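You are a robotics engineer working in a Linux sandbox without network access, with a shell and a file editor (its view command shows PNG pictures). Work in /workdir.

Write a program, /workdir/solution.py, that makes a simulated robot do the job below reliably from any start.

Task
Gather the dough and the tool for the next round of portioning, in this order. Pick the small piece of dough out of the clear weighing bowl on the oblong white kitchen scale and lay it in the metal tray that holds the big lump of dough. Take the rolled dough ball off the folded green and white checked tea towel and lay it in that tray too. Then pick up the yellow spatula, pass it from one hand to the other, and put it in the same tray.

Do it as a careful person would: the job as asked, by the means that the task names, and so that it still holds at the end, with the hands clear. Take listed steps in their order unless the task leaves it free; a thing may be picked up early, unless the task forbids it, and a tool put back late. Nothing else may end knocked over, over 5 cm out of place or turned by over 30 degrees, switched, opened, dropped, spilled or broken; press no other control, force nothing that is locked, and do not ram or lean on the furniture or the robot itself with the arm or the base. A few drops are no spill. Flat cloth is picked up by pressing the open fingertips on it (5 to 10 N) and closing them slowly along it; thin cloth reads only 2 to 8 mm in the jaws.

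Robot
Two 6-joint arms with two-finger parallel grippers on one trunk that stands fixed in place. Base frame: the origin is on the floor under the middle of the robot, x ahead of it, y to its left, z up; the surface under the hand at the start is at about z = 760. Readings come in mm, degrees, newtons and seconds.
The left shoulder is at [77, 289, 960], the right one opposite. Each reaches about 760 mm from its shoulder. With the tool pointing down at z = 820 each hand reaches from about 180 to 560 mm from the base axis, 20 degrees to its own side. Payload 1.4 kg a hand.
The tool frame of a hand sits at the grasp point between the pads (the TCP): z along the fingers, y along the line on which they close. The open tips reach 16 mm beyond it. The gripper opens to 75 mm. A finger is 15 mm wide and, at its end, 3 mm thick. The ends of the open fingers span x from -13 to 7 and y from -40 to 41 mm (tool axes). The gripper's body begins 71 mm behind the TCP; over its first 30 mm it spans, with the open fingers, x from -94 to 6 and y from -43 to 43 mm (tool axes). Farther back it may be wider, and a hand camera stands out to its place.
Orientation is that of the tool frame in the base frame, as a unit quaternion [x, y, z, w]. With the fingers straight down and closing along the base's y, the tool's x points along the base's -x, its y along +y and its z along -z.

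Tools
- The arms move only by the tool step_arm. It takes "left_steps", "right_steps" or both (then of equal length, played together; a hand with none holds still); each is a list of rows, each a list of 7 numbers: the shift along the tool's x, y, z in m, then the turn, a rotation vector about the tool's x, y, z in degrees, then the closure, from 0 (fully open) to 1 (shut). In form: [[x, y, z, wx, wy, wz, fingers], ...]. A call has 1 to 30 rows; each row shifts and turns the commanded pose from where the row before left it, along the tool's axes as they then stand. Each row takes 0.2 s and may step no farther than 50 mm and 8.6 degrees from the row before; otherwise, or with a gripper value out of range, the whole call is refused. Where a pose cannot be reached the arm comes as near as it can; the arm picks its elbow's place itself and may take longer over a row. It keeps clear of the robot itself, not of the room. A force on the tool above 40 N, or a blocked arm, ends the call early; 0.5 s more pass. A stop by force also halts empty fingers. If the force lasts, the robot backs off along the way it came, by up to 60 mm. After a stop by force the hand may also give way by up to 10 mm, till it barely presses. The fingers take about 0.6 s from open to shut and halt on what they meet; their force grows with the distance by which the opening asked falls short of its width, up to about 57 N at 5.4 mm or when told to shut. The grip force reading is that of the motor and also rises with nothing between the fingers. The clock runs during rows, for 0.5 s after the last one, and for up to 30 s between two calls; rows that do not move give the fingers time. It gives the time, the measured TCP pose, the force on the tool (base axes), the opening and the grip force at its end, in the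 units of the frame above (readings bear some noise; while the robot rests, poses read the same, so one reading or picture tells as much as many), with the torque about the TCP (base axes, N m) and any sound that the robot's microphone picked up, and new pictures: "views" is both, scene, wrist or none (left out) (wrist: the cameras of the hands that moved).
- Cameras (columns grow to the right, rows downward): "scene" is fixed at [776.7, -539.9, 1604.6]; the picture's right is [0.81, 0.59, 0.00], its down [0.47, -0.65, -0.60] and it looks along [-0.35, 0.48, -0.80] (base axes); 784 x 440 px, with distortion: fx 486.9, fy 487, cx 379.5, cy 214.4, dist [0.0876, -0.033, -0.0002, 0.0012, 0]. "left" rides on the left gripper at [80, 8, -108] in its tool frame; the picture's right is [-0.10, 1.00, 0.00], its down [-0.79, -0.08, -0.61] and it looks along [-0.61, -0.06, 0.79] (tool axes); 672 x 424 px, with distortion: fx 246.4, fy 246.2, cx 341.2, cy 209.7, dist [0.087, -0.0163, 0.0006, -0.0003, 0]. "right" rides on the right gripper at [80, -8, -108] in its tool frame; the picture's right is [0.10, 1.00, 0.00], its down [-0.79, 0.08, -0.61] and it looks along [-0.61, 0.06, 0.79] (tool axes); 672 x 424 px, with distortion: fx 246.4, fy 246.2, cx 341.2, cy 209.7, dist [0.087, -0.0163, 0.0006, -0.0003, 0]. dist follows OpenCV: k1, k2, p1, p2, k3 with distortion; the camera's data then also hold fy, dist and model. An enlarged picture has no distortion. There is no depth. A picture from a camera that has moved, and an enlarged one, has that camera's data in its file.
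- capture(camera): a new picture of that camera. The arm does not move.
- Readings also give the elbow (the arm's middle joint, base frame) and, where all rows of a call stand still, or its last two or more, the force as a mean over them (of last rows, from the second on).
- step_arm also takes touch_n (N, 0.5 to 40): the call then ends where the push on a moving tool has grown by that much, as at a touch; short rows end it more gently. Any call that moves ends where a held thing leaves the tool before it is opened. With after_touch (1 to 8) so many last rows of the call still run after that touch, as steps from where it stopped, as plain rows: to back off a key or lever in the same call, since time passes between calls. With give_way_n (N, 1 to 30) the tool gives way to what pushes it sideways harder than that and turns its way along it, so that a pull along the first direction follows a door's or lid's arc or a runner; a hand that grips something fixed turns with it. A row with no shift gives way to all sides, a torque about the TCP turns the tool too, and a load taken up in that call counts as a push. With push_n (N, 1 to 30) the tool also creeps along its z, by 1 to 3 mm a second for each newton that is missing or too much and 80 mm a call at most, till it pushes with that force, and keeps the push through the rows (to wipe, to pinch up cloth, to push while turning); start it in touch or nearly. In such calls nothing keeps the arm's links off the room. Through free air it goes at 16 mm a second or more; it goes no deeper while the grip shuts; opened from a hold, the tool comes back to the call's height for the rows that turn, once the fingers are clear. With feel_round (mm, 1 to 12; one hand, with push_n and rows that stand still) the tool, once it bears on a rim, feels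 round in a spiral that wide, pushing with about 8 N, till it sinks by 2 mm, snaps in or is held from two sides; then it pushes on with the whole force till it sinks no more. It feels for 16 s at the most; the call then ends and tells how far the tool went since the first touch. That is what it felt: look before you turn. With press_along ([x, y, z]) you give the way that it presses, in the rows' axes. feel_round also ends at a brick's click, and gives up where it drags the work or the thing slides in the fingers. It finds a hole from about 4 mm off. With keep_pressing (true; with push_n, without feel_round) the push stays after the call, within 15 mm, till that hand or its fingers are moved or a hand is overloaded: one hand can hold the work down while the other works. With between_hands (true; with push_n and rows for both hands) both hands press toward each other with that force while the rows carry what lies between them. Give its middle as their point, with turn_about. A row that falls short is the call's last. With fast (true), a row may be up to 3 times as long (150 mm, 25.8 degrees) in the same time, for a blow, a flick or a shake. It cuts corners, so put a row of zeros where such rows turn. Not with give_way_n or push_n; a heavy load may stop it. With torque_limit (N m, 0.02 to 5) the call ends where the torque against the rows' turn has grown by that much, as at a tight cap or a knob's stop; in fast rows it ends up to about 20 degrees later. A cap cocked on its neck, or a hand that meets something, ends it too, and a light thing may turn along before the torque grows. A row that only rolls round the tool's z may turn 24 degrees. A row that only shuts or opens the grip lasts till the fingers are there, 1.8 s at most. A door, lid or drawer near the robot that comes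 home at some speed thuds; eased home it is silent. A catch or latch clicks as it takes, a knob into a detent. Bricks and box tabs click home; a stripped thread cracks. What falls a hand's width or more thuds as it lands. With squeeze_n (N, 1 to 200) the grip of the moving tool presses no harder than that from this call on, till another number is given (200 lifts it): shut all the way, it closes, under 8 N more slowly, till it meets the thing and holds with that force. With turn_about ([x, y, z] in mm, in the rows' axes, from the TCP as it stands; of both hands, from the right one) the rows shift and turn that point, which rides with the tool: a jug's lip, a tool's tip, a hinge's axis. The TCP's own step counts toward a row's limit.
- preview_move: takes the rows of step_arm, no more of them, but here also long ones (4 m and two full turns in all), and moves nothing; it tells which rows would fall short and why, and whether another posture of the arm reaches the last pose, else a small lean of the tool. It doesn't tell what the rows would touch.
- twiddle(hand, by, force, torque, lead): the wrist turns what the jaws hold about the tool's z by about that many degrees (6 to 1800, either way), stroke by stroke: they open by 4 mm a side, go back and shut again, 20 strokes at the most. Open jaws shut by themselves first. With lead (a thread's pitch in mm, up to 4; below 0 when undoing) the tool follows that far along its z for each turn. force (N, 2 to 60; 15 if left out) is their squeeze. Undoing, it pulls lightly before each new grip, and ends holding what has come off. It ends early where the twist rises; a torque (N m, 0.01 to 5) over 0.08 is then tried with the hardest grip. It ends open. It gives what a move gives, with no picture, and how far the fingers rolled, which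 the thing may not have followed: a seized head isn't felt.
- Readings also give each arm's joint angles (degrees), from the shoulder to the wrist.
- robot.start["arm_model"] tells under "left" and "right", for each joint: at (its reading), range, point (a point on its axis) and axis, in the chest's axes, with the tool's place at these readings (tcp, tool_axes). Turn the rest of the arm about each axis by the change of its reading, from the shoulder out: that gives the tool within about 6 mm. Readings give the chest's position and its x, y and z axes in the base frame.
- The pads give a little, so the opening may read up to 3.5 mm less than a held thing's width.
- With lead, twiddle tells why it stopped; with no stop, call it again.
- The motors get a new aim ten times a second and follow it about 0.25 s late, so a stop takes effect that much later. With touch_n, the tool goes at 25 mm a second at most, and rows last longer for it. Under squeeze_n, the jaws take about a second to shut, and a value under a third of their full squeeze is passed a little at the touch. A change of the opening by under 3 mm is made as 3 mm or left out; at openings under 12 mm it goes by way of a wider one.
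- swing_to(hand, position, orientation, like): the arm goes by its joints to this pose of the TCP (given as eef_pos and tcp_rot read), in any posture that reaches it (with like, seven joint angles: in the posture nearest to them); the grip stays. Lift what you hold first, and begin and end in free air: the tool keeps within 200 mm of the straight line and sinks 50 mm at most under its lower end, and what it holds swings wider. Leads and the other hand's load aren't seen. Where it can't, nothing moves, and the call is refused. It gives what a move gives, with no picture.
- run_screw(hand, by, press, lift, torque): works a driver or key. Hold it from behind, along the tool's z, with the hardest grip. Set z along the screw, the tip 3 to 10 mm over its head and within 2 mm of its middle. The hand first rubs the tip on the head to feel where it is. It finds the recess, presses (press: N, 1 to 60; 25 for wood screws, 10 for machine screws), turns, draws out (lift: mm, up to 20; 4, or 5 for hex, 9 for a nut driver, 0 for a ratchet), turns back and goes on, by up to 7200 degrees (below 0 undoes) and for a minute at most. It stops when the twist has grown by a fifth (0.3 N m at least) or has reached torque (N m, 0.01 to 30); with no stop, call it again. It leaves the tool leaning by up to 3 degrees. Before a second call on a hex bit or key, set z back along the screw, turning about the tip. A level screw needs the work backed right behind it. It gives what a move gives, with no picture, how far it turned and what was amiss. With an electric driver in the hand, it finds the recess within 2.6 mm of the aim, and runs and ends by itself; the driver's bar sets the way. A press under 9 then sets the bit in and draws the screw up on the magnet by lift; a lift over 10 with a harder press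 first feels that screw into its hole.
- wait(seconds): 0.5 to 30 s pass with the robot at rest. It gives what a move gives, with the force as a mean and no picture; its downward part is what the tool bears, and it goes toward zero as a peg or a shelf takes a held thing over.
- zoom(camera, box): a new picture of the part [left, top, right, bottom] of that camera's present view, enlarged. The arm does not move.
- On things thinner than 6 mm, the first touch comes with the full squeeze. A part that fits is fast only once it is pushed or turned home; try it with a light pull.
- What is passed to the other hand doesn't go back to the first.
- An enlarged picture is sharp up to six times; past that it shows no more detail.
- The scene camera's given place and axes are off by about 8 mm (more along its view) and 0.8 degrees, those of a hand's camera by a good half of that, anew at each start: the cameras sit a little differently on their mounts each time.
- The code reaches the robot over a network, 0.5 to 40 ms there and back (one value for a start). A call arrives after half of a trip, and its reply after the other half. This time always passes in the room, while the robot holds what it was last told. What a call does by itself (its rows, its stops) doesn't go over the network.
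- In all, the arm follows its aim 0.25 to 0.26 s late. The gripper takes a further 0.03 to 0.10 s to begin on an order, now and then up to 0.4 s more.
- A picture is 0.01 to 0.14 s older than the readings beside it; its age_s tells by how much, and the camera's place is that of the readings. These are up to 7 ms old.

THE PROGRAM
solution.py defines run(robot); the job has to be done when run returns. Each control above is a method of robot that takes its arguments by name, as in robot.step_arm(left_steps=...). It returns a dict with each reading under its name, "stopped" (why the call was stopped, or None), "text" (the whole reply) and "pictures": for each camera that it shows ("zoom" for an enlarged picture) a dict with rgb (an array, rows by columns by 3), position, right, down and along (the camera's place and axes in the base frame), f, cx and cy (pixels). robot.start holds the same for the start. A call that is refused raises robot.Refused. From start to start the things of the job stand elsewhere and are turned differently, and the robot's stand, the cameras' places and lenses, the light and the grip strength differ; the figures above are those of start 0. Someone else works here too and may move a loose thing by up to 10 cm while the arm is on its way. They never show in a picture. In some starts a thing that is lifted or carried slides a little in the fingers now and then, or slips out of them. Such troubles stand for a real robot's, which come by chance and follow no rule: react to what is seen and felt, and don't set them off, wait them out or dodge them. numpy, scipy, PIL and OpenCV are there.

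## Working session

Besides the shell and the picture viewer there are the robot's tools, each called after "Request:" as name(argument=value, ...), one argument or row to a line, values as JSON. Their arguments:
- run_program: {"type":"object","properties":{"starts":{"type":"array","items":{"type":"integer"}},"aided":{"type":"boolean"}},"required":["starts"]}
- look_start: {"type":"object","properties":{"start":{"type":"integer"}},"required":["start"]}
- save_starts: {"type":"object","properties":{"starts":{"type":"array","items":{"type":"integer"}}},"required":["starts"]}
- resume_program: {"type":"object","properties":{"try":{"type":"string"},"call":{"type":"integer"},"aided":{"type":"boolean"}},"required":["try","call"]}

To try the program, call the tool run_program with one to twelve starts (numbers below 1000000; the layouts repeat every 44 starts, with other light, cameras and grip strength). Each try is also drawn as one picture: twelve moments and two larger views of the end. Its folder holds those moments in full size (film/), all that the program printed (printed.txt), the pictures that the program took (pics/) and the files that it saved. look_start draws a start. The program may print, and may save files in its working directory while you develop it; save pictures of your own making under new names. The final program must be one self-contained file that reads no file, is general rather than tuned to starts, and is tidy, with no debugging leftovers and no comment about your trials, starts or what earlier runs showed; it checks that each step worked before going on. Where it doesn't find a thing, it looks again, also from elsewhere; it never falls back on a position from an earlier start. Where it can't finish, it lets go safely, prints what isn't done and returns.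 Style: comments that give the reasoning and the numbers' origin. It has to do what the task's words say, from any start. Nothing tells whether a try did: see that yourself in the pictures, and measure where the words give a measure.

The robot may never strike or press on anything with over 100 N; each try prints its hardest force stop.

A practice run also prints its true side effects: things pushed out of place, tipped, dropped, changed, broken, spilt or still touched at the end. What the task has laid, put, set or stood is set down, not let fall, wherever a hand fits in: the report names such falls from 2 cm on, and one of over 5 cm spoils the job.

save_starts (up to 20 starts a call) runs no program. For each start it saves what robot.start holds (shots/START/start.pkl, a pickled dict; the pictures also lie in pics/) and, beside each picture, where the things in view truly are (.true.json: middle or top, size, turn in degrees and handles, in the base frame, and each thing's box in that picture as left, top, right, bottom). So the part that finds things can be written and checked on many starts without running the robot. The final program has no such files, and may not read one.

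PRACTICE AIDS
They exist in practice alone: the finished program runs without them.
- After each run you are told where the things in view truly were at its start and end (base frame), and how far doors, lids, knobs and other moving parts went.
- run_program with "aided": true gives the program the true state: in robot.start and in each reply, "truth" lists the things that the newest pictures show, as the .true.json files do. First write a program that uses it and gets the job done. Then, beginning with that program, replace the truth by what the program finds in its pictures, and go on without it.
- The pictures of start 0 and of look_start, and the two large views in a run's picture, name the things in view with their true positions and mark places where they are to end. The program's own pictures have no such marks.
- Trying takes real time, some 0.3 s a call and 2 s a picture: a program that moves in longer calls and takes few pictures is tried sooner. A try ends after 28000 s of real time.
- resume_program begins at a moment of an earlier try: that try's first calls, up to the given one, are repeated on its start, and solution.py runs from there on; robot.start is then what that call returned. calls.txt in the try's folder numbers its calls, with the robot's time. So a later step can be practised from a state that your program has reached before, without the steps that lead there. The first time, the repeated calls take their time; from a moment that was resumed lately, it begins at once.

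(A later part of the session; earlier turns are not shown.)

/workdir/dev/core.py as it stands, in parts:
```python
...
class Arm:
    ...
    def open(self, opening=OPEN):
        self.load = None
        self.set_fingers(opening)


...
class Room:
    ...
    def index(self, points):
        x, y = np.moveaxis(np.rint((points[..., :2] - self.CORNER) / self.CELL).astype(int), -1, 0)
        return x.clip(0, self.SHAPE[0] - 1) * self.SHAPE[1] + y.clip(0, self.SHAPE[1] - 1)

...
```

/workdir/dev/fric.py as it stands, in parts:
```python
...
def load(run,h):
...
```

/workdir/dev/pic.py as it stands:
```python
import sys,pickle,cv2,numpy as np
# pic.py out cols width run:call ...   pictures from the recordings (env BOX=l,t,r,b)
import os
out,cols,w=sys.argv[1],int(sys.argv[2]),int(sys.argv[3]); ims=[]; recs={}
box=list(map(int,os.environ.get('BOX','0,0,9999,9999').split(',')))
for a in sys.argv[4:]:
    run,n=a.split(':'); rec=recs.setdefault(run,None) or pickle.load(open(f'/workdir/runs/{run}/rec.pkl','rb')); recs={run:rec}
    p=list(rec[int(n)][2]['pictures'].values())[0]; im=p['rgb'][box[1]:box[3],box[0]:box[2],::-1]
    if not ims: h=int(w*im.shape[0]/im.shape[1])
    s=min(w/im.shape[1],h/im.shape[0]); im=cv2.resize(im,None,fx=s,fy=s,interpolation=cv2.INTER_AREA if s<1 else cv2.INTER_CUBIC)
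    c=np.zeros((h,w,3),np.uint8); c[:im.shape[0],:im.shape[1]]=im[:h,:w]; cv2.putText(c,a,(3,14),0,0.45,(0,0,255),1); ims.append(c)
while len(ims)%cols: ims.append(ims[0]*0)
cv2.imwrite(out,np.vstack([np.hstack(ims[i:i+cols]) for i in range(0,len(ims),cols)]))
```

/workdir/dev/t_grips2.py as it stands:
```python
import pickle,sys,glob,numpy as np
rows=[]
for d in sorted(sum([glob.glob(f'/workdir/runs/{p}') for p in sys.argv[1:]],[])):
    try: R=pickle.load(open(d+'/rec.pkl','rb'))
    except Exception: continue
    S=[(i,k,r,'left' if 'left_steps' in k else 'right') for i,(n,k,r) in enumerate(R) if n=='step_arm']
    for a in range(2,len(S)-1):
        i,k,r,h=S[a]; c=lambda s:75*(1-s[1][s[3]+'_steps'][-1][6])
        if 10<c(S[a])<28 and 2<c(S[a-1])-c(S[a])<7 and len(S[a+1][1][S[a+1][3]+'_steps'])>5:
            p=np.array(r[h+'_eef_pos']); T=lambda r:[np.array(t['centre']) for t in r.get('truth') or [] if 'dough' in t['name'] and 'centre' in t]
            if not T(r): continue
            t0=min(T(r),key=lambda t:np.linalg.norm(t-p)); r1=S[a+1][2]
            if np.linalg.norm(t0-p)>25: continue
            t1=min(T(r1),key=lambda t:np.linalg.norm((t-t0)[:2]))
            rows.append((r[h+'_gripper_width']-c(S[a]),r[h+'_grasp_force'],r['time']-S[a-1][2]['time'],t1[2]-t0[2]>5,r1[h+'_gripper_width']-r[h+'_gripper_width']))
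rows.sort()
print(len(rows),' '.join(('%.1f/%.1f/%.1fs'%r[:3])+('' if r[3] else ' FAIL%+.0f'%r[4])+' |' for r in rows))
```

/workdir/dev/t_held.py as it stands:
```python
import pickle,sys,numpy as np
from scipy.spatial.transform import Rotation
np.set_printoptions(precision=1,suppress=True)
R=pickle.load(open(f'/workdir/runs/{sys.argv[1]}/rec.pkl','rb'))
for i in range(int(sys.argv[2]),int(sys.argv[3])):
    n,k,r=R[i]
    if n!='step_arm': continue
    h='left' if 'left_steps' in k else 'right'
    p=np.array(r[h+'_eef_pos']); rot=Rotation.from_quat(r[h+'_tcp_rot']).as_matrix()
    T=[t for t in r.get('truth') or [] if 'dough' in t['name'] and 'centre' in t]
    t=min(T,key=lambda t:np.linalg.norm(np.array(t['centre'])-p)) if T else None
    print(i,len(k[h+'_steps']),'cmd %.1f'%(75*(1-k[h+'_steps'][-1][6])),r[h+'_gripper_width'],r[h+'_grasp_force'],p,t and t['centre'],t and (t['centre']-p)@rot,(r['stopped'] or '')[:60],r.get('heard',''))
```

```bash
cd /workdir; for s in 186 255 76 28 60 21 14 48; do echo $s $(grep -h "follow_grip" runs/031_start$s/log.txt | grep -v grip\ \\[.*grip | grep -v "True grip" | sed 's/follow_grip//; s/(0.[0-9]s)//' | tr -s ' '); done; python dev/t_grips2.py '031*' | fold -w 200; grep -n "follow_grip\|plan_dough_grip.*tilt\|settle\|plan_stroke" runs/031_start76/log.txt | grep -v "inf\|(moved)" | cut -c1-200 | head -60
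```

```text
186 [50] True [ 3.4 0. 13.1] err [4. 6.7 0.6] [55] True [ 4.8 0. 14. ] err [-1. 9.2 -2.1] [75] True [-1.8 0. 9.1] err [5.9 6.4 0.9] [79] True [-0.1 0. 10.3] err [ 4. 11.2 -3.2]
255 [52] True [ 5.7 0. 12.1] err [ -0.5 -10.5 5.1] [57] True [ 5.2 0. 11.8] err [ 2.5 -9.9 2.5] [80] True [-2. 0. 9.3] err [-4.8 -7.3 1.8] [84] True [-4.2 0. 7.7] err [ 0.9 -7.3 3.3]
76 [69] False [ 2.8 -0. 12.1] err [-4.6 2.2 43.5] [91] False [ 1. -0. 12.3] err [-7.6 6.2 42.8] [113] True [ 3.4 -0. 12.2] err [2.4 4.3 3. ] [118] True [ 5.7 -0. 13.6] err [ 1.3 4.7 -0.8] [139] False [0.7 0. 9.7] err [-0.8 4.9 43.4] [159] True [ 8.6 0. 15.3] err [ 3.4 -0.2 9.9] [162] True [12. 0. 17.3] err [-13.1 15.6 42.5]
28 [51] True [ 2.3 0. 15.4] err [ 9.1 -0.2 2.5] [56] True [ 2.3 0. 15.5] err [8.5 1.6 2.4] [76] True [-0.9 0. 9.3] err [8.1 3.1 1.4] [81] True [-1.1 0. 9.2] err [8.9 4. 0.8]
60 [42] True [-1.5 0. 13.1] err [ 0.9 -2.8 0.7] [47] True [-0.4 0. 13.9] err [-0.2 -4.2 -0.6] [67] True [-1.9 0. 9.7] err [-1.4 -1.6 0.4] [72] True [-2.1 0. 9.5] err [-2.7 -3.9 0.6]
21 [53] True [ 2.8 0. 11.9] err [ 9.5 6.6 -0. ] [58] True [ 3.5 0. 12.4] err [ 3.9 2.7 -1.9] [78] True [-1.3 0. 9.5] err [10.3 1.2 0.5] [82] True [ 0.3 0. 10.6] err [ 9.5 3. -2.5]
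14 [67] True [ 1.9 0. 11.3] err [4. 1.3 0.2] [72] True [ 3.4 0. 12.2] err [ 0.8 -2.1 -2. ] [93] True [-1.3 0. 8.9] err [ 6.2 -3.5 0.2] [97] True [-3. 0. 7.7] err [7.1 1.2 3.4]
48 [50] True [ 0.2 0. 11.2] err [-2.6 -1.7 0.4] [56] True [ 2.4 0. 12.8] err [-7.9 -3.4 -7.4] [76] True [-2.7 0. 9.1] err [-3.4 -0.2 -0.5] [80] True [-2.1 0. 9.5] err [-3.2 0.5 -1.9]
19 -1.7/0.9/1.5s | -0.7/0.5/1.5s | -0.7/0.8/1.5s | -0.5/0.0/1.4s | -0.4/0.3/1.4s | -0.3/0.1/1.6s FAIL+0 | -0.2/0.2/1.4s | -0.2/0.4/1.6s | -0.2/0.0/1.9s FAIL+0 | -0.1/0.3/1.5s | -0.1/0.0/1.4s | -0.1/0.
5/1.5s | -0.1/0.3/1.6s | -0.0/0.6/1.5s | 0.0/0.2/1.5s | 0.0/1.3/1.6s | 0.1/0.1/1.3s | 0.2/1.3/1.6s | 0.9/0.1/1.6s FAIL+0 |
56:[20] plan_dough_grip 20.2 left [760.  218.6 823.4] tilt 55 q [-9. 78. 29. 17.  8. -6.] radius 13.0 focus [0. 0. 0.] crowd 13.3 open 40 (0.1s)
66:[22] plan_dough_grip 30.6 left [759.  218.9 824.5] tilt 55 q [-9. 77. 30. 17.  8. -6.] radius 8.9 focus [ -3.4 -17.6   0. ] crowd 15.2 open 53 (0.1s)
83:[22] plan_stroke left [732.9 283.9 860.3] tilt 45 q [ 2. 69. 34. 30. -3. 43.] from [780.6 173.4  81.5] to [751.  178.5 126.5] goal [751.  178.5 156.5] (0.0s)
90:[25] settle left miss [-0.6  1.3  0.1] rot [-0.2 -0.2  0. ] (0.0s)
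120:[39] plan_stroke left [657.6 258.6 861.8] tilt 34 q [  2.  57.  53.  36. -13.  48.] from [750.  175.5 125.5] to [751.  178.5 156.5] goal [751.  178.5 156.5] (0.0s)
127:[42] settle left miss [-1.1  1.4 -0.8] rot [-0.2  0.1 -0.3] (0.0s)
153:[54] plan_dough_grip 14.0 left [699.3 182.3 825.7] tilt 46 q [ -7.  68.  44.  24. -17.  -2.] radius 8.9 focus [ -3.4 -17.6   0. ] crowd 0.0 open 53 (0.1s)
163:[56] plan_dough_grip 3.6 left [697.8 182.8 823.1] tilt 42 q [ -8.  70.  38.  30. -12.  -5.] radius 12.4 focus [-15.    3.5   0. ] crowd 0.3 open 39 (0.1s)
183:[64] settle left miss [0.6 0.9 1.1] rot [-0.2 -0.1 -0.1] (0.0s)
190:[69] follow_grip False [ 2.8 -0.  12.1] err [-4.6  2.2 43.5] (0.1s)
207:[76] plan_dough_grip 5.7 left [694.5 181.2 823.4] tilt 39 q [-9. 73. 31. 36. -8. -2.] radius 12.4 focus [-15.    3.5   0. ] crowd 2.0 open 39 (0.1s)
217:[78] plan_dough_grip 6.3 left [693.2 183.1 823.5] tilt 39 q [ -8.  74.  29.  38. -12.  -6.] radius 12.6 focus [-15.8  10.1   0. ] crowd 2.0 open 40 (0.2s)
234:[78] plan_dough_grip 6.3 left [693.2 183.1 823.5] tilt 39 q [ -8.  74.  29.  38. -12.  -6.] radius 12.6 focus [-15.8  10.1   0. ] crowd 2.0 open 40 (0.1s)
254:[86] settle left miss [-0.6  1.9  0.1] rot [-0.1  0.   0.2] (0.0s)
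261:[91] follow_grip False [ 1.  -0.  12.3] err [-7.6  6.2 42.8] (0.1s)
278:[98] plan_dough_grip 5.3 left [691.4 182.7 823.4] tilt 39 q [ -8.  73.  32.  37. -11.  -6.] radius 12.6 focus [-15.8  10.1   0. ] crowd 1.2 open 40 (0.1s)
288:[100] plan_dough_grip 6.7 left [688.7 184.8 825.2] tilt 40 q [ -7.  73.  30.  38. -16.  -4.] radius 12.8 focus [-15.9   8.5   0. ] crowd 0.0 open 40 (0.2s)
305:[100] plan_dough_grip 6.7 left [688.7 184.8 825.2] tilt 40 q [ -7.  73.  30.  38. -16.  -4.] radius 12.8 focus [-15.9   8.5   0. ] crowd 0.0 open 40 (0.2s)
325:[108] settle left miss [ 0.7 -0.1  0.3] rot [ 0.  -0.3 -0.1] (0.0s)
332:[113] follow_grip True [ 3.4 -0.  12.2] err [2.4 4.3 3. ] (0.1s)
346:[118] follow_grip True [ 5.7 -0.  13.6] err [ 1.3  4.7 -0.8] (0.1s)
352:[120] settle left miss [ 0.3 -0.4 -0.2] rot [-0.1 -0.2 -0.2] (0.0s)
363:[125] plan_dough_grip 0.3 left [506.3 107.7 795. ] tilt 0 q [-20.  67.  45.  68.   0.  43.] radius 13.0 focus [0. 0. 0.] crowd 0.0 open 40 (0.1s)
365:[125] plan_dough_grip 2.1 right [503.2 104.9 796.1] tilt 30 q [42. 67. 45. 37.  0. -1.] radius 13.0 focus [0. 0. 0.] crowd 0.0 open 40 (0.1s)
373:[127] plan_dough_grip 0.4 left [507.  107.9 795.5] tilt 0 q [-19.  59.  59.  61.  -0.  76.] radius 13.9 focus [2.4 5.6 0. ] crowd 0.0 open 42 (0.1s)
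375:[127] plan_dough_grip 2.2 right [504.8 104.5 796.6] tilt 30 q [41. 68. 42. 40.  9. 13.] radius 13.9 focus [2.4 5.6 0. ] crowd 0.0 open 42 (0.1s)
393:[135] settle left miss [0.7 0.5 0.2] rot [-0.2 -0.1 -0. ] (0.0s)
399:[139] follow_grip False [0.7 0.  9.7] err [-0.8  4.9 43.4] (0.1s)
411:[144] plan_dough_grip 0.4 left [505.9 108.5 795. ] tilt 0 q [-19.  58.  61.  61.  -0.  76.] radius 13.9 focus [2.4 5.6 0. ] crowd 0.0 open 42 (0.1s)
413:[144] plan_dough_grip 2.2 right [503.7 105.  796.1] tilt 30 q [41. 68. 43. 40.  9. 13.] radius 13.9 focus [2.4 5.6 0. ] crowd 0.0 open 42 (0.1s)
421:[146] plan_dough_grip 0.4 left [507.1 108.6 795. ] tilt 0 q [-19.  57.  62.  60.  -0.  81.] radius 12.3 focus [-5.  -9.6  0. ] crowd 0.0 open 39 (0.1s)
423:[146] plan_dough_grip 2.2 right [504.9 105.1 796.1] tilt 30 q [41. 68. 43. 40.  9. 13.] radius 12.3 focus [-5.  -9.6  0. ] crowd 0.0 open 39 (0.1s)
441:[154] settle left miss [0.  0.3 0.2] rot [0.2 0.3 0.1] (0.0s)
448:[159] follow_grip True [ 8.6  0.  15.3] err [ 3.4 -0.2  9.9] (0.1s)
458:[162] follow_grip True [12.   0.  17.3] err [-13.1  15.6  42.5] (0.1s)
462:[163] settle left miss [ 0.1 -1.7  2.3] rot [-0.4 -0.1  0.2] (0.0s)
506:[183] follow_grip True grip [47.   0.3 11. ] [ -5.    1.  -56.8] (0.2s)
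515:[187] follow_grip True grip [47.1  1.3 11.2] [ -5.7   0.5 -56.7] (0.2s)
525:[192] settle left miss [1.2 0.1 1.8] rot [-0.3 -0.1  0.1] (0.0s)
530:[194] settle left miss [0.4 0.8 0.4] rot [-0.1  0.1 -0.2] (0.0s)
533:[195] settle left miss [ 0.9 -1.3 -0.6] rot [ 0.3 -0.3  0.1] (0.0s)
546:[203] follow_grip True grip [10.2 -2.7 -7.8] [-18.4   2.2  53.9] (0.1s)
560:[209] follow_grip True grip [10.2 -2.6 -7.5] [-18.6   2.9  53.8] (0.1s)
563:[210] settle left miss [-0.7  1.6  0.8] rot [-0.1  0.3  0.2] (0.0s)
581:[217] plan_stroke left [664.8 122.  860.1] tilt 42 q [-22.  61.  49.  29.  13. -24.] from [754.  177.5 159.5] to [751.  178.5  97.1] goal [780.6 173.4  81.5] (0.1s)
590:[221] settle left miss [-0.4  0.7  0.1] rot [-0.  -0.   0.2] (0.0s)
621:[236] plan_stroke left [684.4  96.  860.2] tilt 43 q [-20.  63.  46.  27.  -5. -46.] from [753.  181.5  98. ] to [780.6 173.4  81.5] goal [780.6 173.4  81.5] (0.0s)
629:[240] settle left miss [-1.4 -1.4  1. ] rot [-0. -0.  0.] (0.0s)
```

```bash
cd /workdir; python dev/t_held.py 031_start76 60 70; echo; python dev/t_held.py 031_start76 83 92; echo; python dev/t_held.py 031_start76 106 114; echo;  python dev/t_held.py 031_start76 131 141; echo; python dev/t_held.py 031_start76 152 168; BOX=220,170,470,400 python dev/pic.py dev/m1.png 4 300 031_start76:133 031_start76:139 031_start76:146 031_start76:152 031_start76:159 031_start76:162 031_start76:69 031_start76:91
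```

```text
60 10 cmd 39.0 39.5 0.0 [677.2 178.9 890.8] [701.0, 173.0, 812.0] [35.7 10.  73.7]  
62 10 cmd 39.0 39.5 0.1 [687.4 176.8 852.1] [701.0, 173.0, 812.0] [16.9  4.9 38.7]  
64 11 cmd 39.0 39.5 0.1 [696.4 174.9 825. ] [702.0, 173.0, 812.0] [ 4.5  1.4 13.5]  
65 4 cmd 24.7 24.5 0.0 [697.  174.2 824.8] [703.0, 173.0, 812.0] [ 4.3  2.1 13.4]  
66 4 cmd 20.2 20.6 0.5 [697.1 174.3 824.6] [703.0, 173.0, 812.0] [ 4.2  1.9 13.2]  
67 4 cmd 17.6 18.5 0.1 [697.  174.  824.6] [702.0, 173.0, 812.0] [ 4.9  1.9 12.5]  
68 12 cmd 18.5 18.5 0.0 [682.3 177.9 867.9] [695.0, 177.0, 812.0] [28.7  8.6 48.9]  

84 9 cmd 40.4 40.6 0.0 [683.2 179.2 852.3] [695.0, 177.0, 812.0] [16.9  5.6 38.1]  
86 10 cmd 40.4 40.6 0.1 [689.1 180.2 824.1] [695.0, 177.0, 811.0] [ 3.4  0.2 14.3]  
87 4 cmd 28.9 28.7 0.0 [691.5 180.2 825.3] [696.0, 176.0, 812.0] [ 4.4 -1.2 13.9]  
88 4 cmd 24.4 24.8 0.1 [690.9 180.3 817.3] [694.0, 176.0, 805.0] [ 4.7 -1.9 12.4]  
89 4 cmd 19.9 19.6 0.1 [690.7 180.5 822.6] [694.0, 178.0, 810.0] [ 5.1 -0.1 12.2]  
90 12 cmd 19.6 19.6 0.1 [675.3 183.4 865.7] [692.0, 178.0, 812.0] [20.6  5.4 52.3]  

106 9 cmd 40.0 39.5 0.1 [677.7 181.6 853.2] [692.0, 178.0, 812.0] [14.7  8.6 40.3]  
108 10 cmd 40.0 39.5 0.1 [686.6 179.9 826. ] [692.0, 178.0, 811.0] [ 5.2  2.6 15. ]  
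109 4 cmd 28.2 27.6 0.0 [688.  179.4 824.6] [693.0, 177.0, 811.0] [ 4.6  1.8 13.8]  
110 4 cmd 23.7 23.8 0.0 [688.7 179.3 826. ] [693.0, 176.0, 812.0] [ 5.2  0.8 14.1]  
111 4 cmd 19.2 18.5 0.8 [688.6 179.5 825.9] [693.0, 178.0, 812.0] [ 5.3  2.5 13.4]  
112 12 cmd 18.5 18.5 0.1 [672.9 184.1 867.4] [677.0, 180.0, 852.0] [ 6.   0.2 15.3]  

131 10 cmd 41.8 41.6 0.0 [489.4 112.  858.6] [502.0, 106.0, 786.0] [ -1.7 -13.4  72.7]  
133 9 cmd 41.8 41.6 0.0 [493.7 108.3 819.6] [502.0, 106.0, 786.0] [-2.6 -8.3 33.6]  
135 10 cmd 41.8 41.6 0.1 [502.7 106.5 793.5] [502.0, 106.0, 786.0] [0.8 0.4 7.5]  
136 4 cmd 27.8 27.6 0.4 [502.7 106.5 793.4] [502.0, 106.0, 786.0] [0.8 0.4 7.4]  
137 4 cmd 23.3 23.1 0.0 [503.3 106.4 793.4] [501.0, 107.0, 786.0] [0.7 2.4 7.4]  
138 12 cmd 23.1 23.1 0.0 [495.8 109.5 837.1] [501.0, 107.0, 786.0] [-0.8 -4.8 51.2]  
140 4 cmd 36.0 36.0 0.0 [495.8 109.6 837.3] [501.0, 107.0, 786.0] [-0.7 -4.9 51.4]  

152 9 cmd 38.5 38.8 0.0 [496.2 109.2 822.2] [501.0, 107.0, 786.0] [-0.3 -5.  36.2]  
154 10 cmd 38.5 38.8 0.0 [502.  106.5 795.8] [501.0, 107.0, 786.0] [-0.   1.2  9.8]  
155 4 cmd 28.0 28.0 0.0 [502.6 106.6 796.1] [501.0, 107.0, 786.0] [ 0.3  1.7 10.1]  
156 4 cmd 23.5 24.1 0.0 [504.4 105.3 796. ] [501.0, 107.0, 786.0] [0.  4.  9.9]  
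157 4 cmd 19.0 18.9 0.0 [504.  105.7 795.9] [502.0, 106.0, 786.0] [0.6 2.1 9.9]  
158 12 cmd 18.9 18.9 0.1 [496.3 108.4 840.8] [494.0, 104.0, 816.0] [ 4.7  0.4 24.8]  
160 28 cmd 18.9 18.9 0.0 [493.  295.2 831.2] [501.0, 288.0, 773.0] [-10.1  -2.6  58.3]  
163 13 cmd 18.9 18.9 0.1 [503.7 290.9 795.8] [502.0, 288.0, 771.0] [ 0.5 -3.3 24.8]  
164 4 cmd 32.9 32.9 0.0 [503.9 291.1 793.7] [501.0, 288.0, 771.0] [ 1.4 -4.1 22.7]  
165 8 cmd 32.9 32.9 0.1 [504.8 292.3 819. ] [501.0, 288.0, 771.0] [ 2.1 -5.5 48. ]  
166 8 cmd 32.9 32.9 0.1 [505.1 291.4 865.2] [501.0, 288.0, 771.0] [ 3.7 -5.  94.1]  
167 4 cmd 75.0 74.9 0.1 [505.3 291.6 866.5] [501.0, 288.0, 771.0] [ 4.  -5.2 95.4]  Traceback (most recent call last):
  File "/workdir/dev/pic.py", line 8, in <module>
    p=list(rec[int(n)][2]['pictures'].values())[0]; im=p['rgb'][box[1]:box[3],box[0]:box[2],::-1]
      ~~~~~~~~~~~~~~~~~~~~~~~~~~~~~~~~~~~~~~~~~^^^
IndexError: list index out of range
```

View /workdir/dev/m1.png

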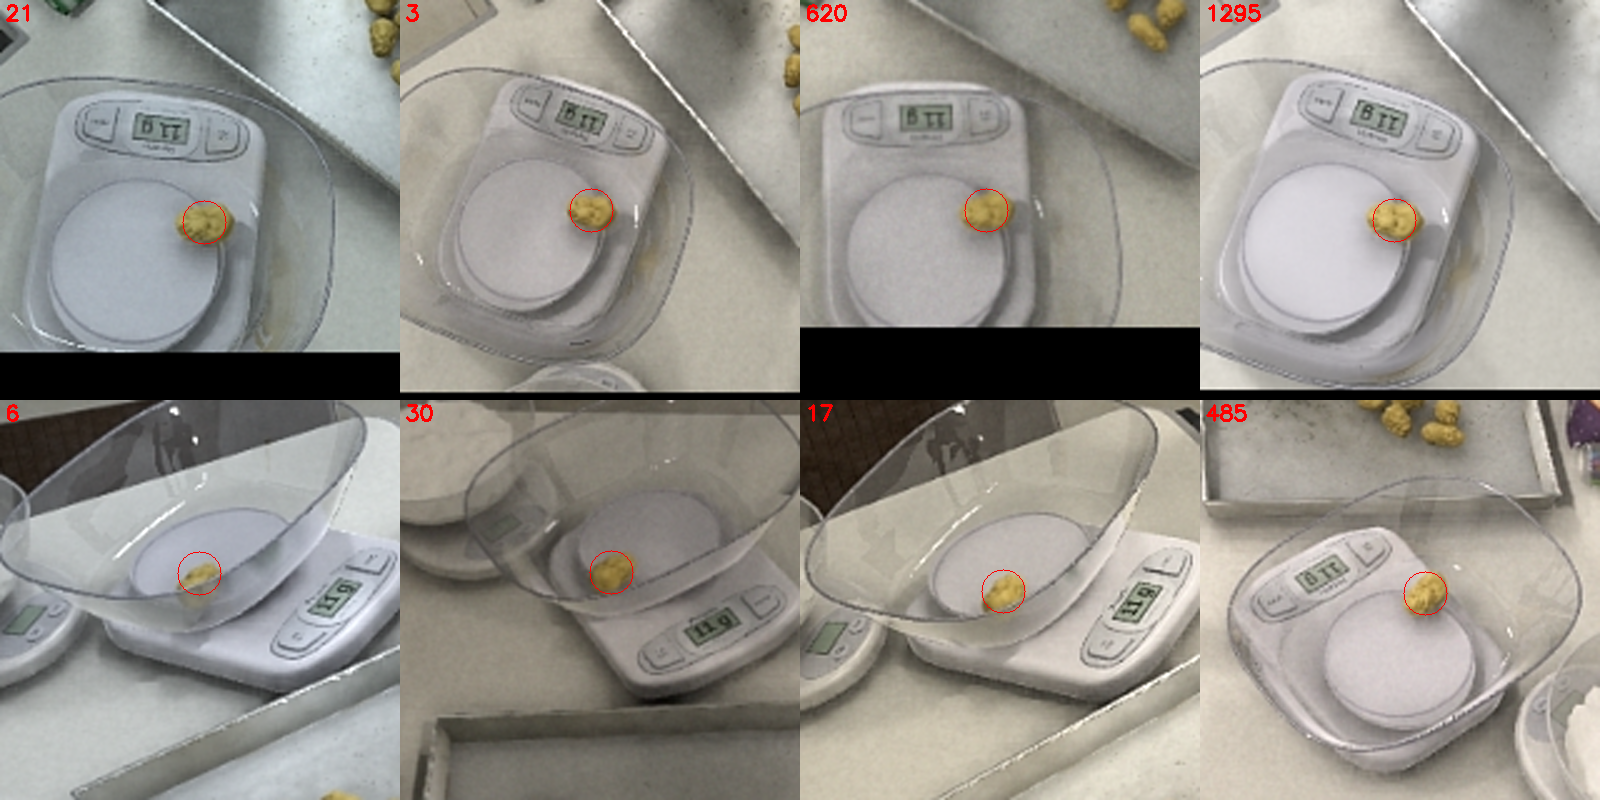

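```bash
cd /workdir; python - <<'EOF'
import pickle,numpy as np
R=pickle.load(open('runs/031_start76/rec.pkl','rb'))
for i in [64,65,66,67,86,87,88,89,90,135,136,137,138,154,155,156,157,158,160]:
    n,k,r=R[i]
    print(i,r['time'],r['left_joint angles'],r['left_force'],r['left_gripper_width'],r['left_grasp_force'],np.abs(np.array(k['left_steps'])[:,:6]).max().round(4),{a:b for a,b in k.items() if a!='left_steps'})
print(R[88][2]['text'])
EOF
BOX=220,170,470,400 python dev/pic.py dev/m1.png 4 300 031_start76:134 031_start76:139 031_start76:153 031_start76:159 031_start76:162 031_start76:69 031_start76:91 031_start76:113
```

```text
64 160.4 [8.4, 70.8, 0.0, 36.7, 30.4, 78.0, -5.3] [-4.7, 0.9, 1.9] 39.5 0.1 0.0896 {}
65 162.0 [8.5, 71.3, 0.0, 35.7, 30.9, 78.3, -5.3] [-4.5, 0.9, 1.8] 24.5 0.0 0.0 {'squeeze_n': 200}
66 168.1 [8.5, 71.3, 0.0, 35.7, 30.9, 78.3, -5.3] [-4.7, 1.0, 0.8] 20.6 0.5 0.0 {'squeeze_n': 200}
67 169.7 [8.6, 71.3, 0.0, 35.7, 30.9, 78.3, -5.3] [-3.3, 0.2, 1.1] 18.5 0.1 0.0 {}
86 210.2 [8.2, 72.8, 0.0, 31.3, 37.0, 78.5, -6.0] [-2.2, 0.3, 1.5] 40.6 0.1 0.3048 {}
87 211.8 [8.2, 74.2, 0.0, 28.3, 38.4, 78.5, -6.1] [-7.5, -0.5, -0.1] 28.7 0.0 0.0 {'squeeze_n': 200}
88 213.3 [8.2, 74.1, 0.0, 30.2, 36.8, 78.6, -5.9] [4.0, 0.5, 0.5] 24.8 0.1 0.0 {'squeeze_n': 200}
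89 214.9 [8.2, 74.2, 0.0, 28.8, 38.1, 78.6, -5.9] [-5.6, 0.3, 0.4] 19.6 0.1 0.0 {'squeeze_n': 200}
90 217.9 [8.1, 65.4, 0.0, 36.2, 40.0, 78.4, -6.2] [8.6, -1.5, -0.6] 19.6 0.1 0.4709 {}
135 305.8 [18.5, 58.5, 0.0, 59.9, 60.8, 89.8, 75.6] [0.4, -0.8, 1.4] 41.6 0.1 0.3396 {}
136 307.3 [18.5, 58.5, 0.0, 60.0, 60.8, 89.8, 75.6] [1.5, -0.8, 2.3] 27.6 0.4 0.0 {'squeeze_n': 200}
137 309.2 [18.4, 58.5, 0.0, 60.0, 60.6, 89.7, 75.5] [-0.9, 0.1, 2.0] 23.1 0.0 0.0 {'squeeze_n': 200}
138 312.2 [18.3, 53.3, 0.0, 59.6, 66.1, 89.7, 75.4] [2.1, -0.9, -2.1] 23.1 0.0 0.9007 {}
154 344.5 [18.4, 57.5, 0.0, 61.5, 60.7, 89.8, 80.8] [-6.3, 2.1, 1.0] 38.8 0.0 0.5431 {}
155 346.1 [18.3, 57.5, 0.0, 61.5, 60.6, 89.6, 80.8] [-5.4, 0.8, 0.4] 28.0 0.0 0.0 {'squeeze_n': 200}
156 347.6 [18.4, 57.4, 0.0, 61.5, 60.0, 89.6, 80.5] [2.1, -0.8, 0.9] 24.1 0.0 0.0 {'squeeze_n': 200}
157 349.0 [18.4, 57.5, 0.0, 61.5, 60.1, 89.5, 80.5] [-2.4, 1.2, 0.9] 18.9 0.0 0.0 {'squeeze_n': 200}
158 351.9 [18.3, 52.5, 0.0, 60.4, 66.3, 89.4, 80.4] [-0.5, 0.8, -2.5] 18.9 0.1 0.8941 {}
160 358.3 [3.2, 50.6, 0.0, 65.8, 63.0, 90.0, -26.1] [2.4, -0.7, -0.5] 18.9 0.0 6.3447 {}
time: 213.3
left_eef_pos: [690.9, 180.3, 817.3]
left_tcp_rot: [0.148, 0.927, -0.101, 0.33]
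left_force: [4.0, 0.5, 0.5]
left_mean force: [3.81, -0.56, 0.38]
left_ft_torque: [0.02, 0.05, 0.01]
left_gripper_width: 24.8
left_grasp_force: 0.1
left_joint angles: [8.2, 74.1, 0.0, 30.2, 36.8, 78.6, -5.9]
left_elbow: [330.9, 260.9, 1031.8]
right_eef_pos: [216.0, -465.5, 1020.2]
right_tcp_rot: [0.391, 0.92, -0.003, 0.013]
right_force: [-0.2, 0.1, -0.6]
right_mean force: [0.55, -0.24, -0.22]
right_ft_torque: [-0.02, 0.03, -0.04]
right_gripper_width: 74.9
right_grasp_force: 0.0
right_joint angles: [-46.7, -0.9, 0.0, 96.1, 83.4, 89.7, -0.8]
right_elbow: [71.0, -311.8, 1224.0]
left joints allow a turn about the tool's z of: [110.0, -120.0]
chest position: [0.1, 0.0, 960.0]
chest axes: [[1.0, 0.0, 0.0], [0.0, 1.0, 0.0], [0.0, 0.0, 1.0]]
```

View /workdir/dev/m1.png

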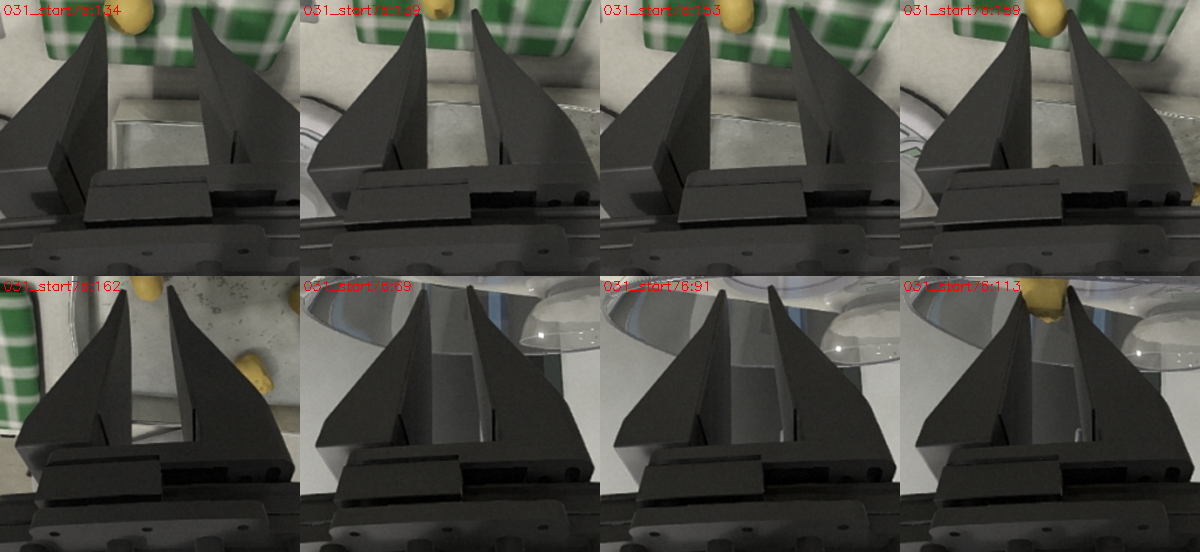

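```bash
cd /workdir; cat > dev/t_still.py <<'EOF'
import pickle,sys,glob,numpy as np
np.set_printoptions(precision=1,suppress=True)
for d in sorted(sum([glob.glob(f'/workdir/runs/{p}') for p in sys.argv[1:]],[])):
    try: R=pickle.load(open(d+'/rec.pkl','rb'))
    except Exception: continue
    last={}; o=[]
    for i,(n,k,r) in enumerate(R):
        if n!='step_arm': continue
        h='left' if 'left_steps' in k else 'right'
        p=np.array(r[h+'_eef_pos'])
        if h in last and np.abs(np.array(k[h+'_steps'])[:,:6]).max()<1e-6:
            m=p-last[h]
            if np.linalg.norm(m)>1.5: o.append('%d:e%.0f w%.0f %s'%(i,r[h+'_joint angles'][3],r[h+'_gripper_width'],m))
        last[h]=p
    print(d.split('/')[-1],*o)
EOF
python dev/t_still.py '028*' '031*' | cut -c1-420
```

```text
028_start114 85:e127 w11 [ 0.9 -1.  -1. ] 106:e94 w10 [0.8 1.  1.7] 121:e57 w24 [1.5 0.7 1.1] 124:e52 w75 [ 1.  -0.9  3.7]
028_start13 49:e93 w41 [ 1.6 -0.8  0. ] 69:e35 w74 [0.8 0.4 2.9] 119:e38 w75 [0.9 0.4 3.8]
028_start134 48:e94 w42 [ 0.9  0.9 -1.1] 65:e46 w37 [ 0.7 -1.5  0.6] 68:e40 w75 [0.8 0.3 3.8] 81:e104 w11 [ 1.5 -0.3  0.1] 86:e115 w11 [-0.8 -1.4  0.9] 102:e112 w10 [-0.8  0.3  2.2] 107:e64 w10 [-1.5  0.7  0.5] 113:e56 w75 [2.3 0.9 4.6]
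028_start186 82:e28 w75 [-1.4  0.  -5. ] 93:e29 w75 [-1.1 -0.3 -3.2] 104:e29 w75 [-1.1 -0.4 -3.3]
028_start255
028_start34 32:e71 w24 [ 1.6 -3.9  0.3] 45:e108 w75 [ 0.  -0.2  1.7] 68:e107 w36 [-0.7  0.7 -2.2] 95:e110 w36 [-1.3  0.7 -1.6] 132:e50 w36 [-0.2 -1.8  0. ] 143:e40 w10 [ 0.7  0.7 -1.8] 150:e97 w36 [-0.3 -1.8  1.9] 174:e104 w24 [-4.4  2.4  0. ] 177:e99 w75 [ 0.4 -1.   1.4]
028_start80 22:e31 w39 [ -2.6   0.4 -10.1] 42:e53 w34 [2.4 0.2 0.3] 67:e52 w38 [ 2.6  0.7 -0.2] 70:e41 w75 [0.3 0.  1.6] 83:e68 w11 [ 2.5 -0.7  0.4] 119:e34 w75 [-0.6 -0.3  3. ]
028_start83 36:e75 w20 [ 1.1 -1.3  0.2] 55:e71 w27 [ 0.4 -1.7 -0.2] 84:e140 w33 [ 0.7 -2.6 -1.1] 86:e140 w24 [ 0.3 -1.6 -0.5] 99:e81 w74 [ 1.3 -0.6  3.5] 105:e54 w36 [ 1.  -1.2  0.7] 112:e52 w11 [ 4.  -1.1 -0.3] 120:e96 w36 [-1.1  0.1  1.7] 146:e111 w24 [ 2.8 -2.5  0.3] 149:e106 w75 [1.5 0.3 2.7]
031_start14 35:e29 w50 [-2.8  0.7 -4.4] 43:e82 w6 [ 2.8 -0.6 -0.2] 49:e84 w50 [-1.3  1.6 -0.7] 57:e46 w38 [ 1.5  0.2 -3.9] 78:e41 w75 [0.2 0.  3.5] 102:e46 w75 [0.  0.5 1.6] 116:e102 w11 [ 0.8  1.8 -0.5] 127:e96 w36 [-2.3 -0.7  0.7] 151:e44 w24 [ 3.4 -0.5  2.5] 160:e43 w50 [ 1.8  0.3 -1.1] 162:e52 w6 [-0.7  0.8 -6.9]
031_start186 25:e81 w3 [ 0.9  2.1 -1. ] 47:e34 w24 [ 0.2 -0.3  2.8] 60:e54 w75 [0.6 0.2 3.5] 97:e86 w11 [ 0.8  2.9 -0.1] 128:e48 w24 [1.9 0.3 0.6] 131:e42 w75 [0.5 0.4 1.4] 137:e60 w50 [1.7 0.6 0. ] 139:e67 w6 [-0.8  1.4 -2.7]
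031_start21 24:e97 w4 [4.4 0.3 1.3] 35:e32 w50 [-1.6  0.5 -3. ] 50:e41 w24 [ 1.1 -0.1 -1.1] 60:e43 w32 [3.1 1.2 0.6] 63:e43 w75 [ 0.4 -0.1  4.1] 102:e117 w11 [ 2.7 -3.1 -0.2] 119:e123 w36 [ 2.1 -0.3  2. ] 132:e56 w24 [2.5 1.1 0.7] 135:e53 w75 [0.1 0.5 1.9] 142:e40 w52 [ 2.5 -0.6  0.2] 145:e51 w4 [2.4 0.5 0. ]
031_start255 25:e85 w4 [ 3.1 -1.4  2.7] 40:e39 w39 [ 0.9 -0.2 -3.1] 64:e41 w75 [0.7 0.1 4.1] 89:e36 w75 [ 1.1 -0.2  1.3] 119:e93 w10 [0.6 0.5 1.4] 138:e31 w75 [ 4.3  0.8 -1.2] 144:e95 w51 [ 1.5  1.  -1.2] 146:e96 w4 [ 1.9 -0.4  0.4]
031_start28 23:e73 w50 [-0.1 -0.2 -1.6] 25:e74 w3 [ 2.1 -0.9 -1.7] 86:e41 w75 [0.7 0.  2.4] 99:e107 w11 [ 3.  -4.6 -0.8] 114:e122 w10 [-0.6  0.4 -2.6] 115:e116 w36 [0.6 0.  2. ] 130:e45 w24 [2.7 0.5 0. ] 140:e82 w3 [ 0.7 -1.8 -1.8] 149:e97 w75 [-0.3  1.4  0.5]
031_start48 24:e77 w4 [ 2.4 -1.3  0.3] 40:e39 w40 [-0.7  0.  -3.8] 61:e47 w75 [ 0.8 -0.2  2.5] 73:e90 w28 [-2.4 -0.4 -2.4] 85:e41 w75 [0.6 0.3 3.4] 141:e91 w6 [-0.3  0.3 -2.7] 151:e94 w75 [-1.7  0.2  0.4]
031_start60 39:e65 w24 [ 1.2 -3.1 -0.1] 52:e29 w75 [-2.5  2.2 -7.3] 77:e71 w75 [ 0.5 -0.3  1.4] 90:e37 w11 [ 1.  -1.1 -0.2] 106:e83 w10 [ 0.7  0.6 -1.4] 123:e119 w24 [-3.4  3.6  0.2]
031_start76 26:e35 w4 [ 1.6 -0.9  0.2] 38:e95 w75 [-0.9 -1.4  0.1] 41:e55 w50 [ 1.7 -0.8  0.3] 43:e53 w4 [ 2.2 -1.2 -0.2] 58:e44 w40 [-0.6 -0.8 -4.7] 80:e33 w41 [ 0.6 -0.4  1.9] 87:e28 w29 [2.4 0.  1.2] 88:e30 w25 [-0.6  0.1 -8. ] 89:e29 w20 [-0.2  0.2  5.3] 102:e33 w40 [ 2.2 -0.6  4.2] 109:e31 w28 [ 1.4 -0.5 -1.4] 110:e29 w24 [ 0.7 -0.1  1.4] 124:e88 w74 [ 2.  -0.2  2.4] 143:e96 w75 [-1.5 -0.5  0.2] 156:e62 w24 [ 1.
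```

```bash
cd /workdir; python - <<'EOF'
import pickle,glob,numpy as np
for d in sorted(glob.glob('runs/*')):
    try: R=pickle.load(open(d+'/rec.pkl','rb'))
    except Exception: continue
    sq={}; o=[]
    for i,(n,k,r) in enumerate(R):
        if n!='step_arm': continue
        h='left' if 'left_steps' in k else 'right'
        if 'squeeze_n' in k: sq[h]=k['squeeze_n']
        c=75*(1-k[h+'_steps'][-1][6])
        if sq.get(h,200)<10 and c<30: o.append('%d[%gN c%.0f w%.1f f%.1f t%.0f]'%(i,sq[h],c,r[h+'_gripper_width'],r[h+'_grasp_force'],r['time']))
    if o: print(d[5:],*o[:22])
EOF
```

```text
007_start0 42[3.5N c0 w7.0 f5.1 t93] 43[3.5N c0 w7.0 f3.8 t94]
024_start0 23[2N c20 w19.9 f0.3 t57] 24[2N c20 w19.9 f0.5 t58] 25[2N c20 w19.9 f0.2 t60] 26[2N c20 w19.9 f0.2 t61] 27[2N c20 w19.9 f0.2 t63] 30[2N c20 w19.9 f0.1 t82] 40[3N c20 w20.3 f0.3 t100] 41[3N c20 w20.3 f0.3 t102] 42[3N c20 w20.3 f0.1 t103] 43[3N c20 w20.3 f0.4 t104] 44[3N c20 w20.3 f0.3 t107] 47[3N c20 w20.3 f0.2 t125] 58[1.5N c20 w19.9 f0.3 t144] 59[1.5N c20 w19.9 f0.2 t146] 60[1.5N c20 w19.9 f0.1 t147] 61[1.5N c20 w19.9 f0.1 t148] 62[1.5N c20 w19.9 f0.0 t151] 65[1.5N c20 w19.9 f0.6 t169] 76[2.5N c20 w20.3 f0.0 t189] 77[2.5N c20 w20.3 f0.1 t191] 78[2.5N c20 w20.3 f0.1 t192] 79[2.5N c20 w20.3 f0.2 t193]
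024_start31 24[2N c20 w20.5 f0.0 t69] 25[2N c20 w20.5 f0.1 t70] 26[2N c20 w20.8 f0.0 t72] 27[2N c20 w20.8 f0.0 t73] 28[2N c20 w20.8 f0.0 t76] 31[2N c20 w20.0 f0.6 t94] 32[2N c20 w20.0 f0.5 t96] 33[2N c20 w20.0 f0.5 t97] 45[3N c20 w18.2 f0.2 t124] 46[3N c20 w18.2 f0.5 t125] 47[3N c20 w18.2 f0.4 t126] 48[3N c20 w18.2 f0.5 t128] 49[3N c20 w18.2 f0.0 t130] 52[3N c20 w18.2 f0.6 t148] 63[1.5N c20 w18.2 f0.6 t170] 64[1.5N c20 w18.2 f0.8 t172] 65[1.5N c20 w18.2 f0.3 t174] 66[1.5N c20 w18.2 f0.3 t175] 67[1.5N c20 w18.2 f0.1 t177] 70[1.5N c20 w18.2 f0.5 t195] 80[2.5N c20 w20.0 f0.1 t216] 81[2.5N c20 w20.0 f0.0 t218]
```

```bash
cd /workdir; sed -n 130,140p runs/031_start76/calls.txt | cut -c1-150; cat > solution.py <<'EOF'
import numpy as np
from scipy.spatial.transform import Rotation
H='left'
def show(tag,r):
    p=np.array(r[H+'_eef_pos']); rot=Rotation.from_quat(r[H+'_tcp_rot']).as_matrix()
    T=[t for t in r.get('truth') or [] if 'dough' in t['name'] and 'centre' in t]
    t=min(T,key=lambda t:np.linalg.norm(np.array(t['centre'])-p)) if T else None
    print(tag,r['time'],r[H+'_gripper_width'],r[H+'_grasp_force'],t and ((t['centre']-p)@rot).round(),t and t.get('size'),end=' | ')
def run(robot):
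    def go(rows,w,**k):
        r=robot.step_arm(**{H+'_steps':[[*map(float,x),0,0,0,1-w/75] for x in rows]},**k); return r
    Z=[[0,0,0]]
    show('a',go(Z*3,28))
    for i in range(4): show('c',go(Z*3,0,squeeze_n=1))
    show('up',go([[0,0,-.005]]*9+Z,0))
    for i in range(3):
        show('side',go([[.01,0,0]]*5+[[-.01,0,0]]*5+Z,0))
    show('wait',robot.wait(seconds=10))
    robot.capture(camera=H)
EOF
```

```text
130 298.0 s capture
131 300.6 s step_arm
132 300.7 s capture
133 303.1 s step_arm
134 303.1 s capture
135 305.8 s step_arm
136 307.3 s step_arm
137 309.2 s step_arm
138 312.2 s step_arm
139 312.2 s capture
140 314.1 s step_arm
```

Request:
resume_program(
  try="031_start76",
  call=135,
  aided=true,
)

```text
start 76: the program ran to its end; ended at 333 s after 11 calls; force stops 0; side effects: scale bowl was pushed out of place; ball is still touched; picture: runs/032_start76/film.png
truly, at the start (base frame, mm): dough piece middle [763.0, 218.0, 812.0]; work tray top [558.0, 373.0, 763.0], turned -41.0 degrees; dough ball middle [502.0, 106.0, 786.0]; spatula middle [247.0, 198.0, 763.0], turned 50.0 degrees; work tray middle [558.0, 373.0, 774.0], turned -41.0 degrees; dough ball middle [330.0, 468.0, 773.0]; dough ball middle [407.0, 474.0, 774.0]; dough ball middle [366.0, 499.0, 774.0]; dough ball middle [329.0, 535.0, 772.0]; dough ball middle [438.0, 510.0, 773.0]; dough ball middle [393.0, 532.0, 772.0]; dough piece middle [510.0, 410.0, 770.0]; dough ball middle [299.0, 566.0, 774.0]; tray of dough balls middle [311.0, 560.0, 774.0], turned -42.0 degrees; dough ball middle [361.0, 568.0, 773.0]; folded tea towel middle [467.0, 106.0, 768.0], turned -45.0 degrees
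truly, at the end (base frame, mm): dough piece middle [625.0, 306.0, 771.0]; work tray top [558.0, 373.0, 763.0], turned -41.0 degrees; dough ball middle [502.0, 106.0, 829.0]; spatula middle [247.0, 198.0, 763.0], turned 50.0 degrees; work tray middle [558.0, 373.0, 774.0], turned -41.0 degrees; folded tea towel middle [467.0, 106.0, 768.0], turned -45.0 degrees; scale zero button middle [679.0, 144.0, 787.0], slid to -0.0 (shut 0.0, open 2.0); scale power button middle [693.0, 231.0, 787.0], slid to -0.0 (shut 0.0, open 2.0); weighing bowl middle [748.0, 177.0, 833.0], turned -20.0 degrees; kitchen scale middle [748.0, 177.0, 780.0], turned -99.0 degrees; dough piece middle [575.0, 368.0, 773.0]; dough piece middle [610.0, 362.0, 771.0]; dough piece middle [599.0, 386.0, 772.0]; dough piece middle [510.0, 410.0, 770.0]; dough piece middle [648.0, 377.0, 770.0]; dough piece middle [633.0, 399.0, 771.0]
truly, parts that move: scale zero button slides from 0 (shut) to 2 (open) mm: -0 at the start, -0 to -0 on the way, -0 at the end; scale power button slides from 0 (shut) to 2 (open) mm: -0 at the start, -0 to -0 on the way, -0 at the end
a 307.1 27.6 0.2 [1. 0. 7.] None | c 308.4 23.8 1.1 [0. 1. 7.] None | c 309.6 23.8 0.6 [0. 1. 7.] None | c 310.7 23.8 0.8 [0. 1. 7.] None | c 311.9 23.8 0.9 [0. 1. 7.] None | up 314.4 12.9 0.6 [1. 1. 8.] None | side 317.2 8.4 2.3 [1. 1. 7.] None | side 319.9 8.0 1.0 [1. 1. 7.] None | side 322.6 8.0 1.1 [1. 1. 7.] None | wait 333.2 8.0 1.2 [1. 1. 7.] None |
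```

```bash
cd /workdir; python - <<'EOF'
t=open('solution.py').read()
i=t.index("    show('a'")
t=t[:i]+'''    show('a',go(Z*3,28))
    for i in range(1): show('c',go(Z*3,0,squeeze_n=1))
    for i in range(3): show('still',go(Z*3,0))
    show('wait',robot.wait(seconds=10))
    for i in range(5): show('up',go([[0,0,-.005]]*2,0,squeeze_n=1))
    for i in range(2):
        show('side',go([[.01,0,0]]*5+[[-.01,0,0]]*5+Z,0,squeeze_n=1))
    show('wait',robot.wait(seconds=10))
    robot.capture(camera=H)
'''
open('solution.py','w').write(t)
EOF
```

```text
(no output)
```

Request:
resume_program(
  try="031_start76",
  call=135,
  aided=true,
)

```text
start 76: the program ran to its end; ended at 344 s after 15 calls; force stops 0; side effects: scale bowl was pushed out of place; ball is still touched; picture: runs/033_start76/film.png
truly, at the start (base frame, mm): dough piece middle [763.0, 218.0, 812.0]; work tray top [558.0, 373.0, 763.0], turned -41.0 degrees; dough ball middle [502.0, 106.0, 786.0]; spatula middle [247.0, 198.0, 763.0], turned 50.0 degrees; work tray middle [558.0, 373.0, 774.0], turned -41.0 degrees; dough ball middle [330.0, 468.0, 773.0]; dough ball middle [407.0, 474.0, 774.0]; dough ball middle [366.0, 499.0, 774.0]; dough ball middle [329.0, 535.0, 772.0]; dough ball middle [438.0, 510.0, 773.0]; dough ball middle [393.0, 532.0, 772.0]; dough piece middle [510.0, 410.0, 770.0]; dough ball middle [299.0, 566.0, 774.0]; tray of dough balls middle [311.0, 560.0, 774.0], turned -42.0 degrees; dough ball middle [361.0, 568.0, 773.0]; folded tea towel middle [467.0, 106.0, 768.0], turned -45.0 degrees
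truly, at the end (base frame, mm): dough piece middle [625.0, 306.0, 771.0]; work tray top [558.0, 373.0, 763.0], turned -41.0 degrees; dough ball middle [502.0, 106.0, 835.0]; spatula middle [247.0, 198.0, 763.0], turned 50.0 degrees; work tray middle [558.0, 373.0, 774.0], turned -41.0 degrees; folded tea towel middle [467.0, 106.0, 768.0], turned -45.0 degrees; scale zero button middle [679.0, 144.0, 787.0], slid to -0.0 (shut 0.0, open 2.0); scale power button middle [693.0, 231.0, 787.0], slid to -0.0 (shut 0.0, open 2.0); weighing bowl middle [748.0, 177.0, 833.0], turned -20.0 degrees; kitchen scale middle [748.0, 177.0, 780.0], turned -99.0 degrees; dough piece middle [575.0, 368.0, 773.0]; dough piece middle [610.0, 362.0, 771.0]; dough piece middle [599.0, 386.0, 772.0]; dough piece middle [510.0, 410.0, 770.0]; dough piece middle [648.0, 377.0, 770.0]; dough piece middle [633.0, 399.0, 771.0]
truly, parts that move: scale zero button slides from 0 (shut) to 2 (open) mm: -0 at the start, -0 to -0 on the way, -0 at the end; scale power button slides from 0 (shut) to 2 (open) mm: -0 at the start, -0 to -0 on the way, -0 at the end
a 307.1 27.6 0.2 [1. 0. 7.] None | c 308.4 23.8 1.1 [0. 1. 7.] None | still 309.6 23.8 0.6 [0. 1. 7.] None | still 310.7 23.8 0.8 [0. 1. 7.] None | still 311.9 23.8 0.9 [0. 1. 7.] None | wait 322.4 15.0 0.7 [1. 1. 6.] None | up 323.9 11.2 0.9 [1. 1. 7.] None | up 324.8 11.2 0.9 [-0.  1.  7.] None | up 325.7 11.2 1.1 [1. 1. 8.] None | up 326.7 11.2 0.6 [1. 1. 8.] None | up 327.6 11.2 1.3 [1. 1. 7.] None | side 330.4 11.2 0.8 [1. 1. 6.] None | side 333.1 11.2 0.7 [1. 1. 6.] None | wait 343.6 11.2 0.7 [1. 1. 6.] None |
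```

```bash
cd /workdir; python - <<'EOF'
t=open('solution.py').read()
i=t.index("    show('a'")
t=t[:i]+'''    show('a',go(Z*3,28))
    W=18
    for i in range(1): show('c',go(Z*3,W,squeeze_n=1))
    for i in range(5): show('up',go([[0,0,-.005]]*2,W))
    for j in range(3):
        for i in range(2):
            show('side',go([[.01,0,0]]*5+[[-.01,0,0]]*5+Z,W))
        show('wait',robot.wait(seconds=10))
'''
t=t.replace(",t and t.get('size')","")
open('solution.py','w').write(t)
EOF
```

```text
(no output)
```

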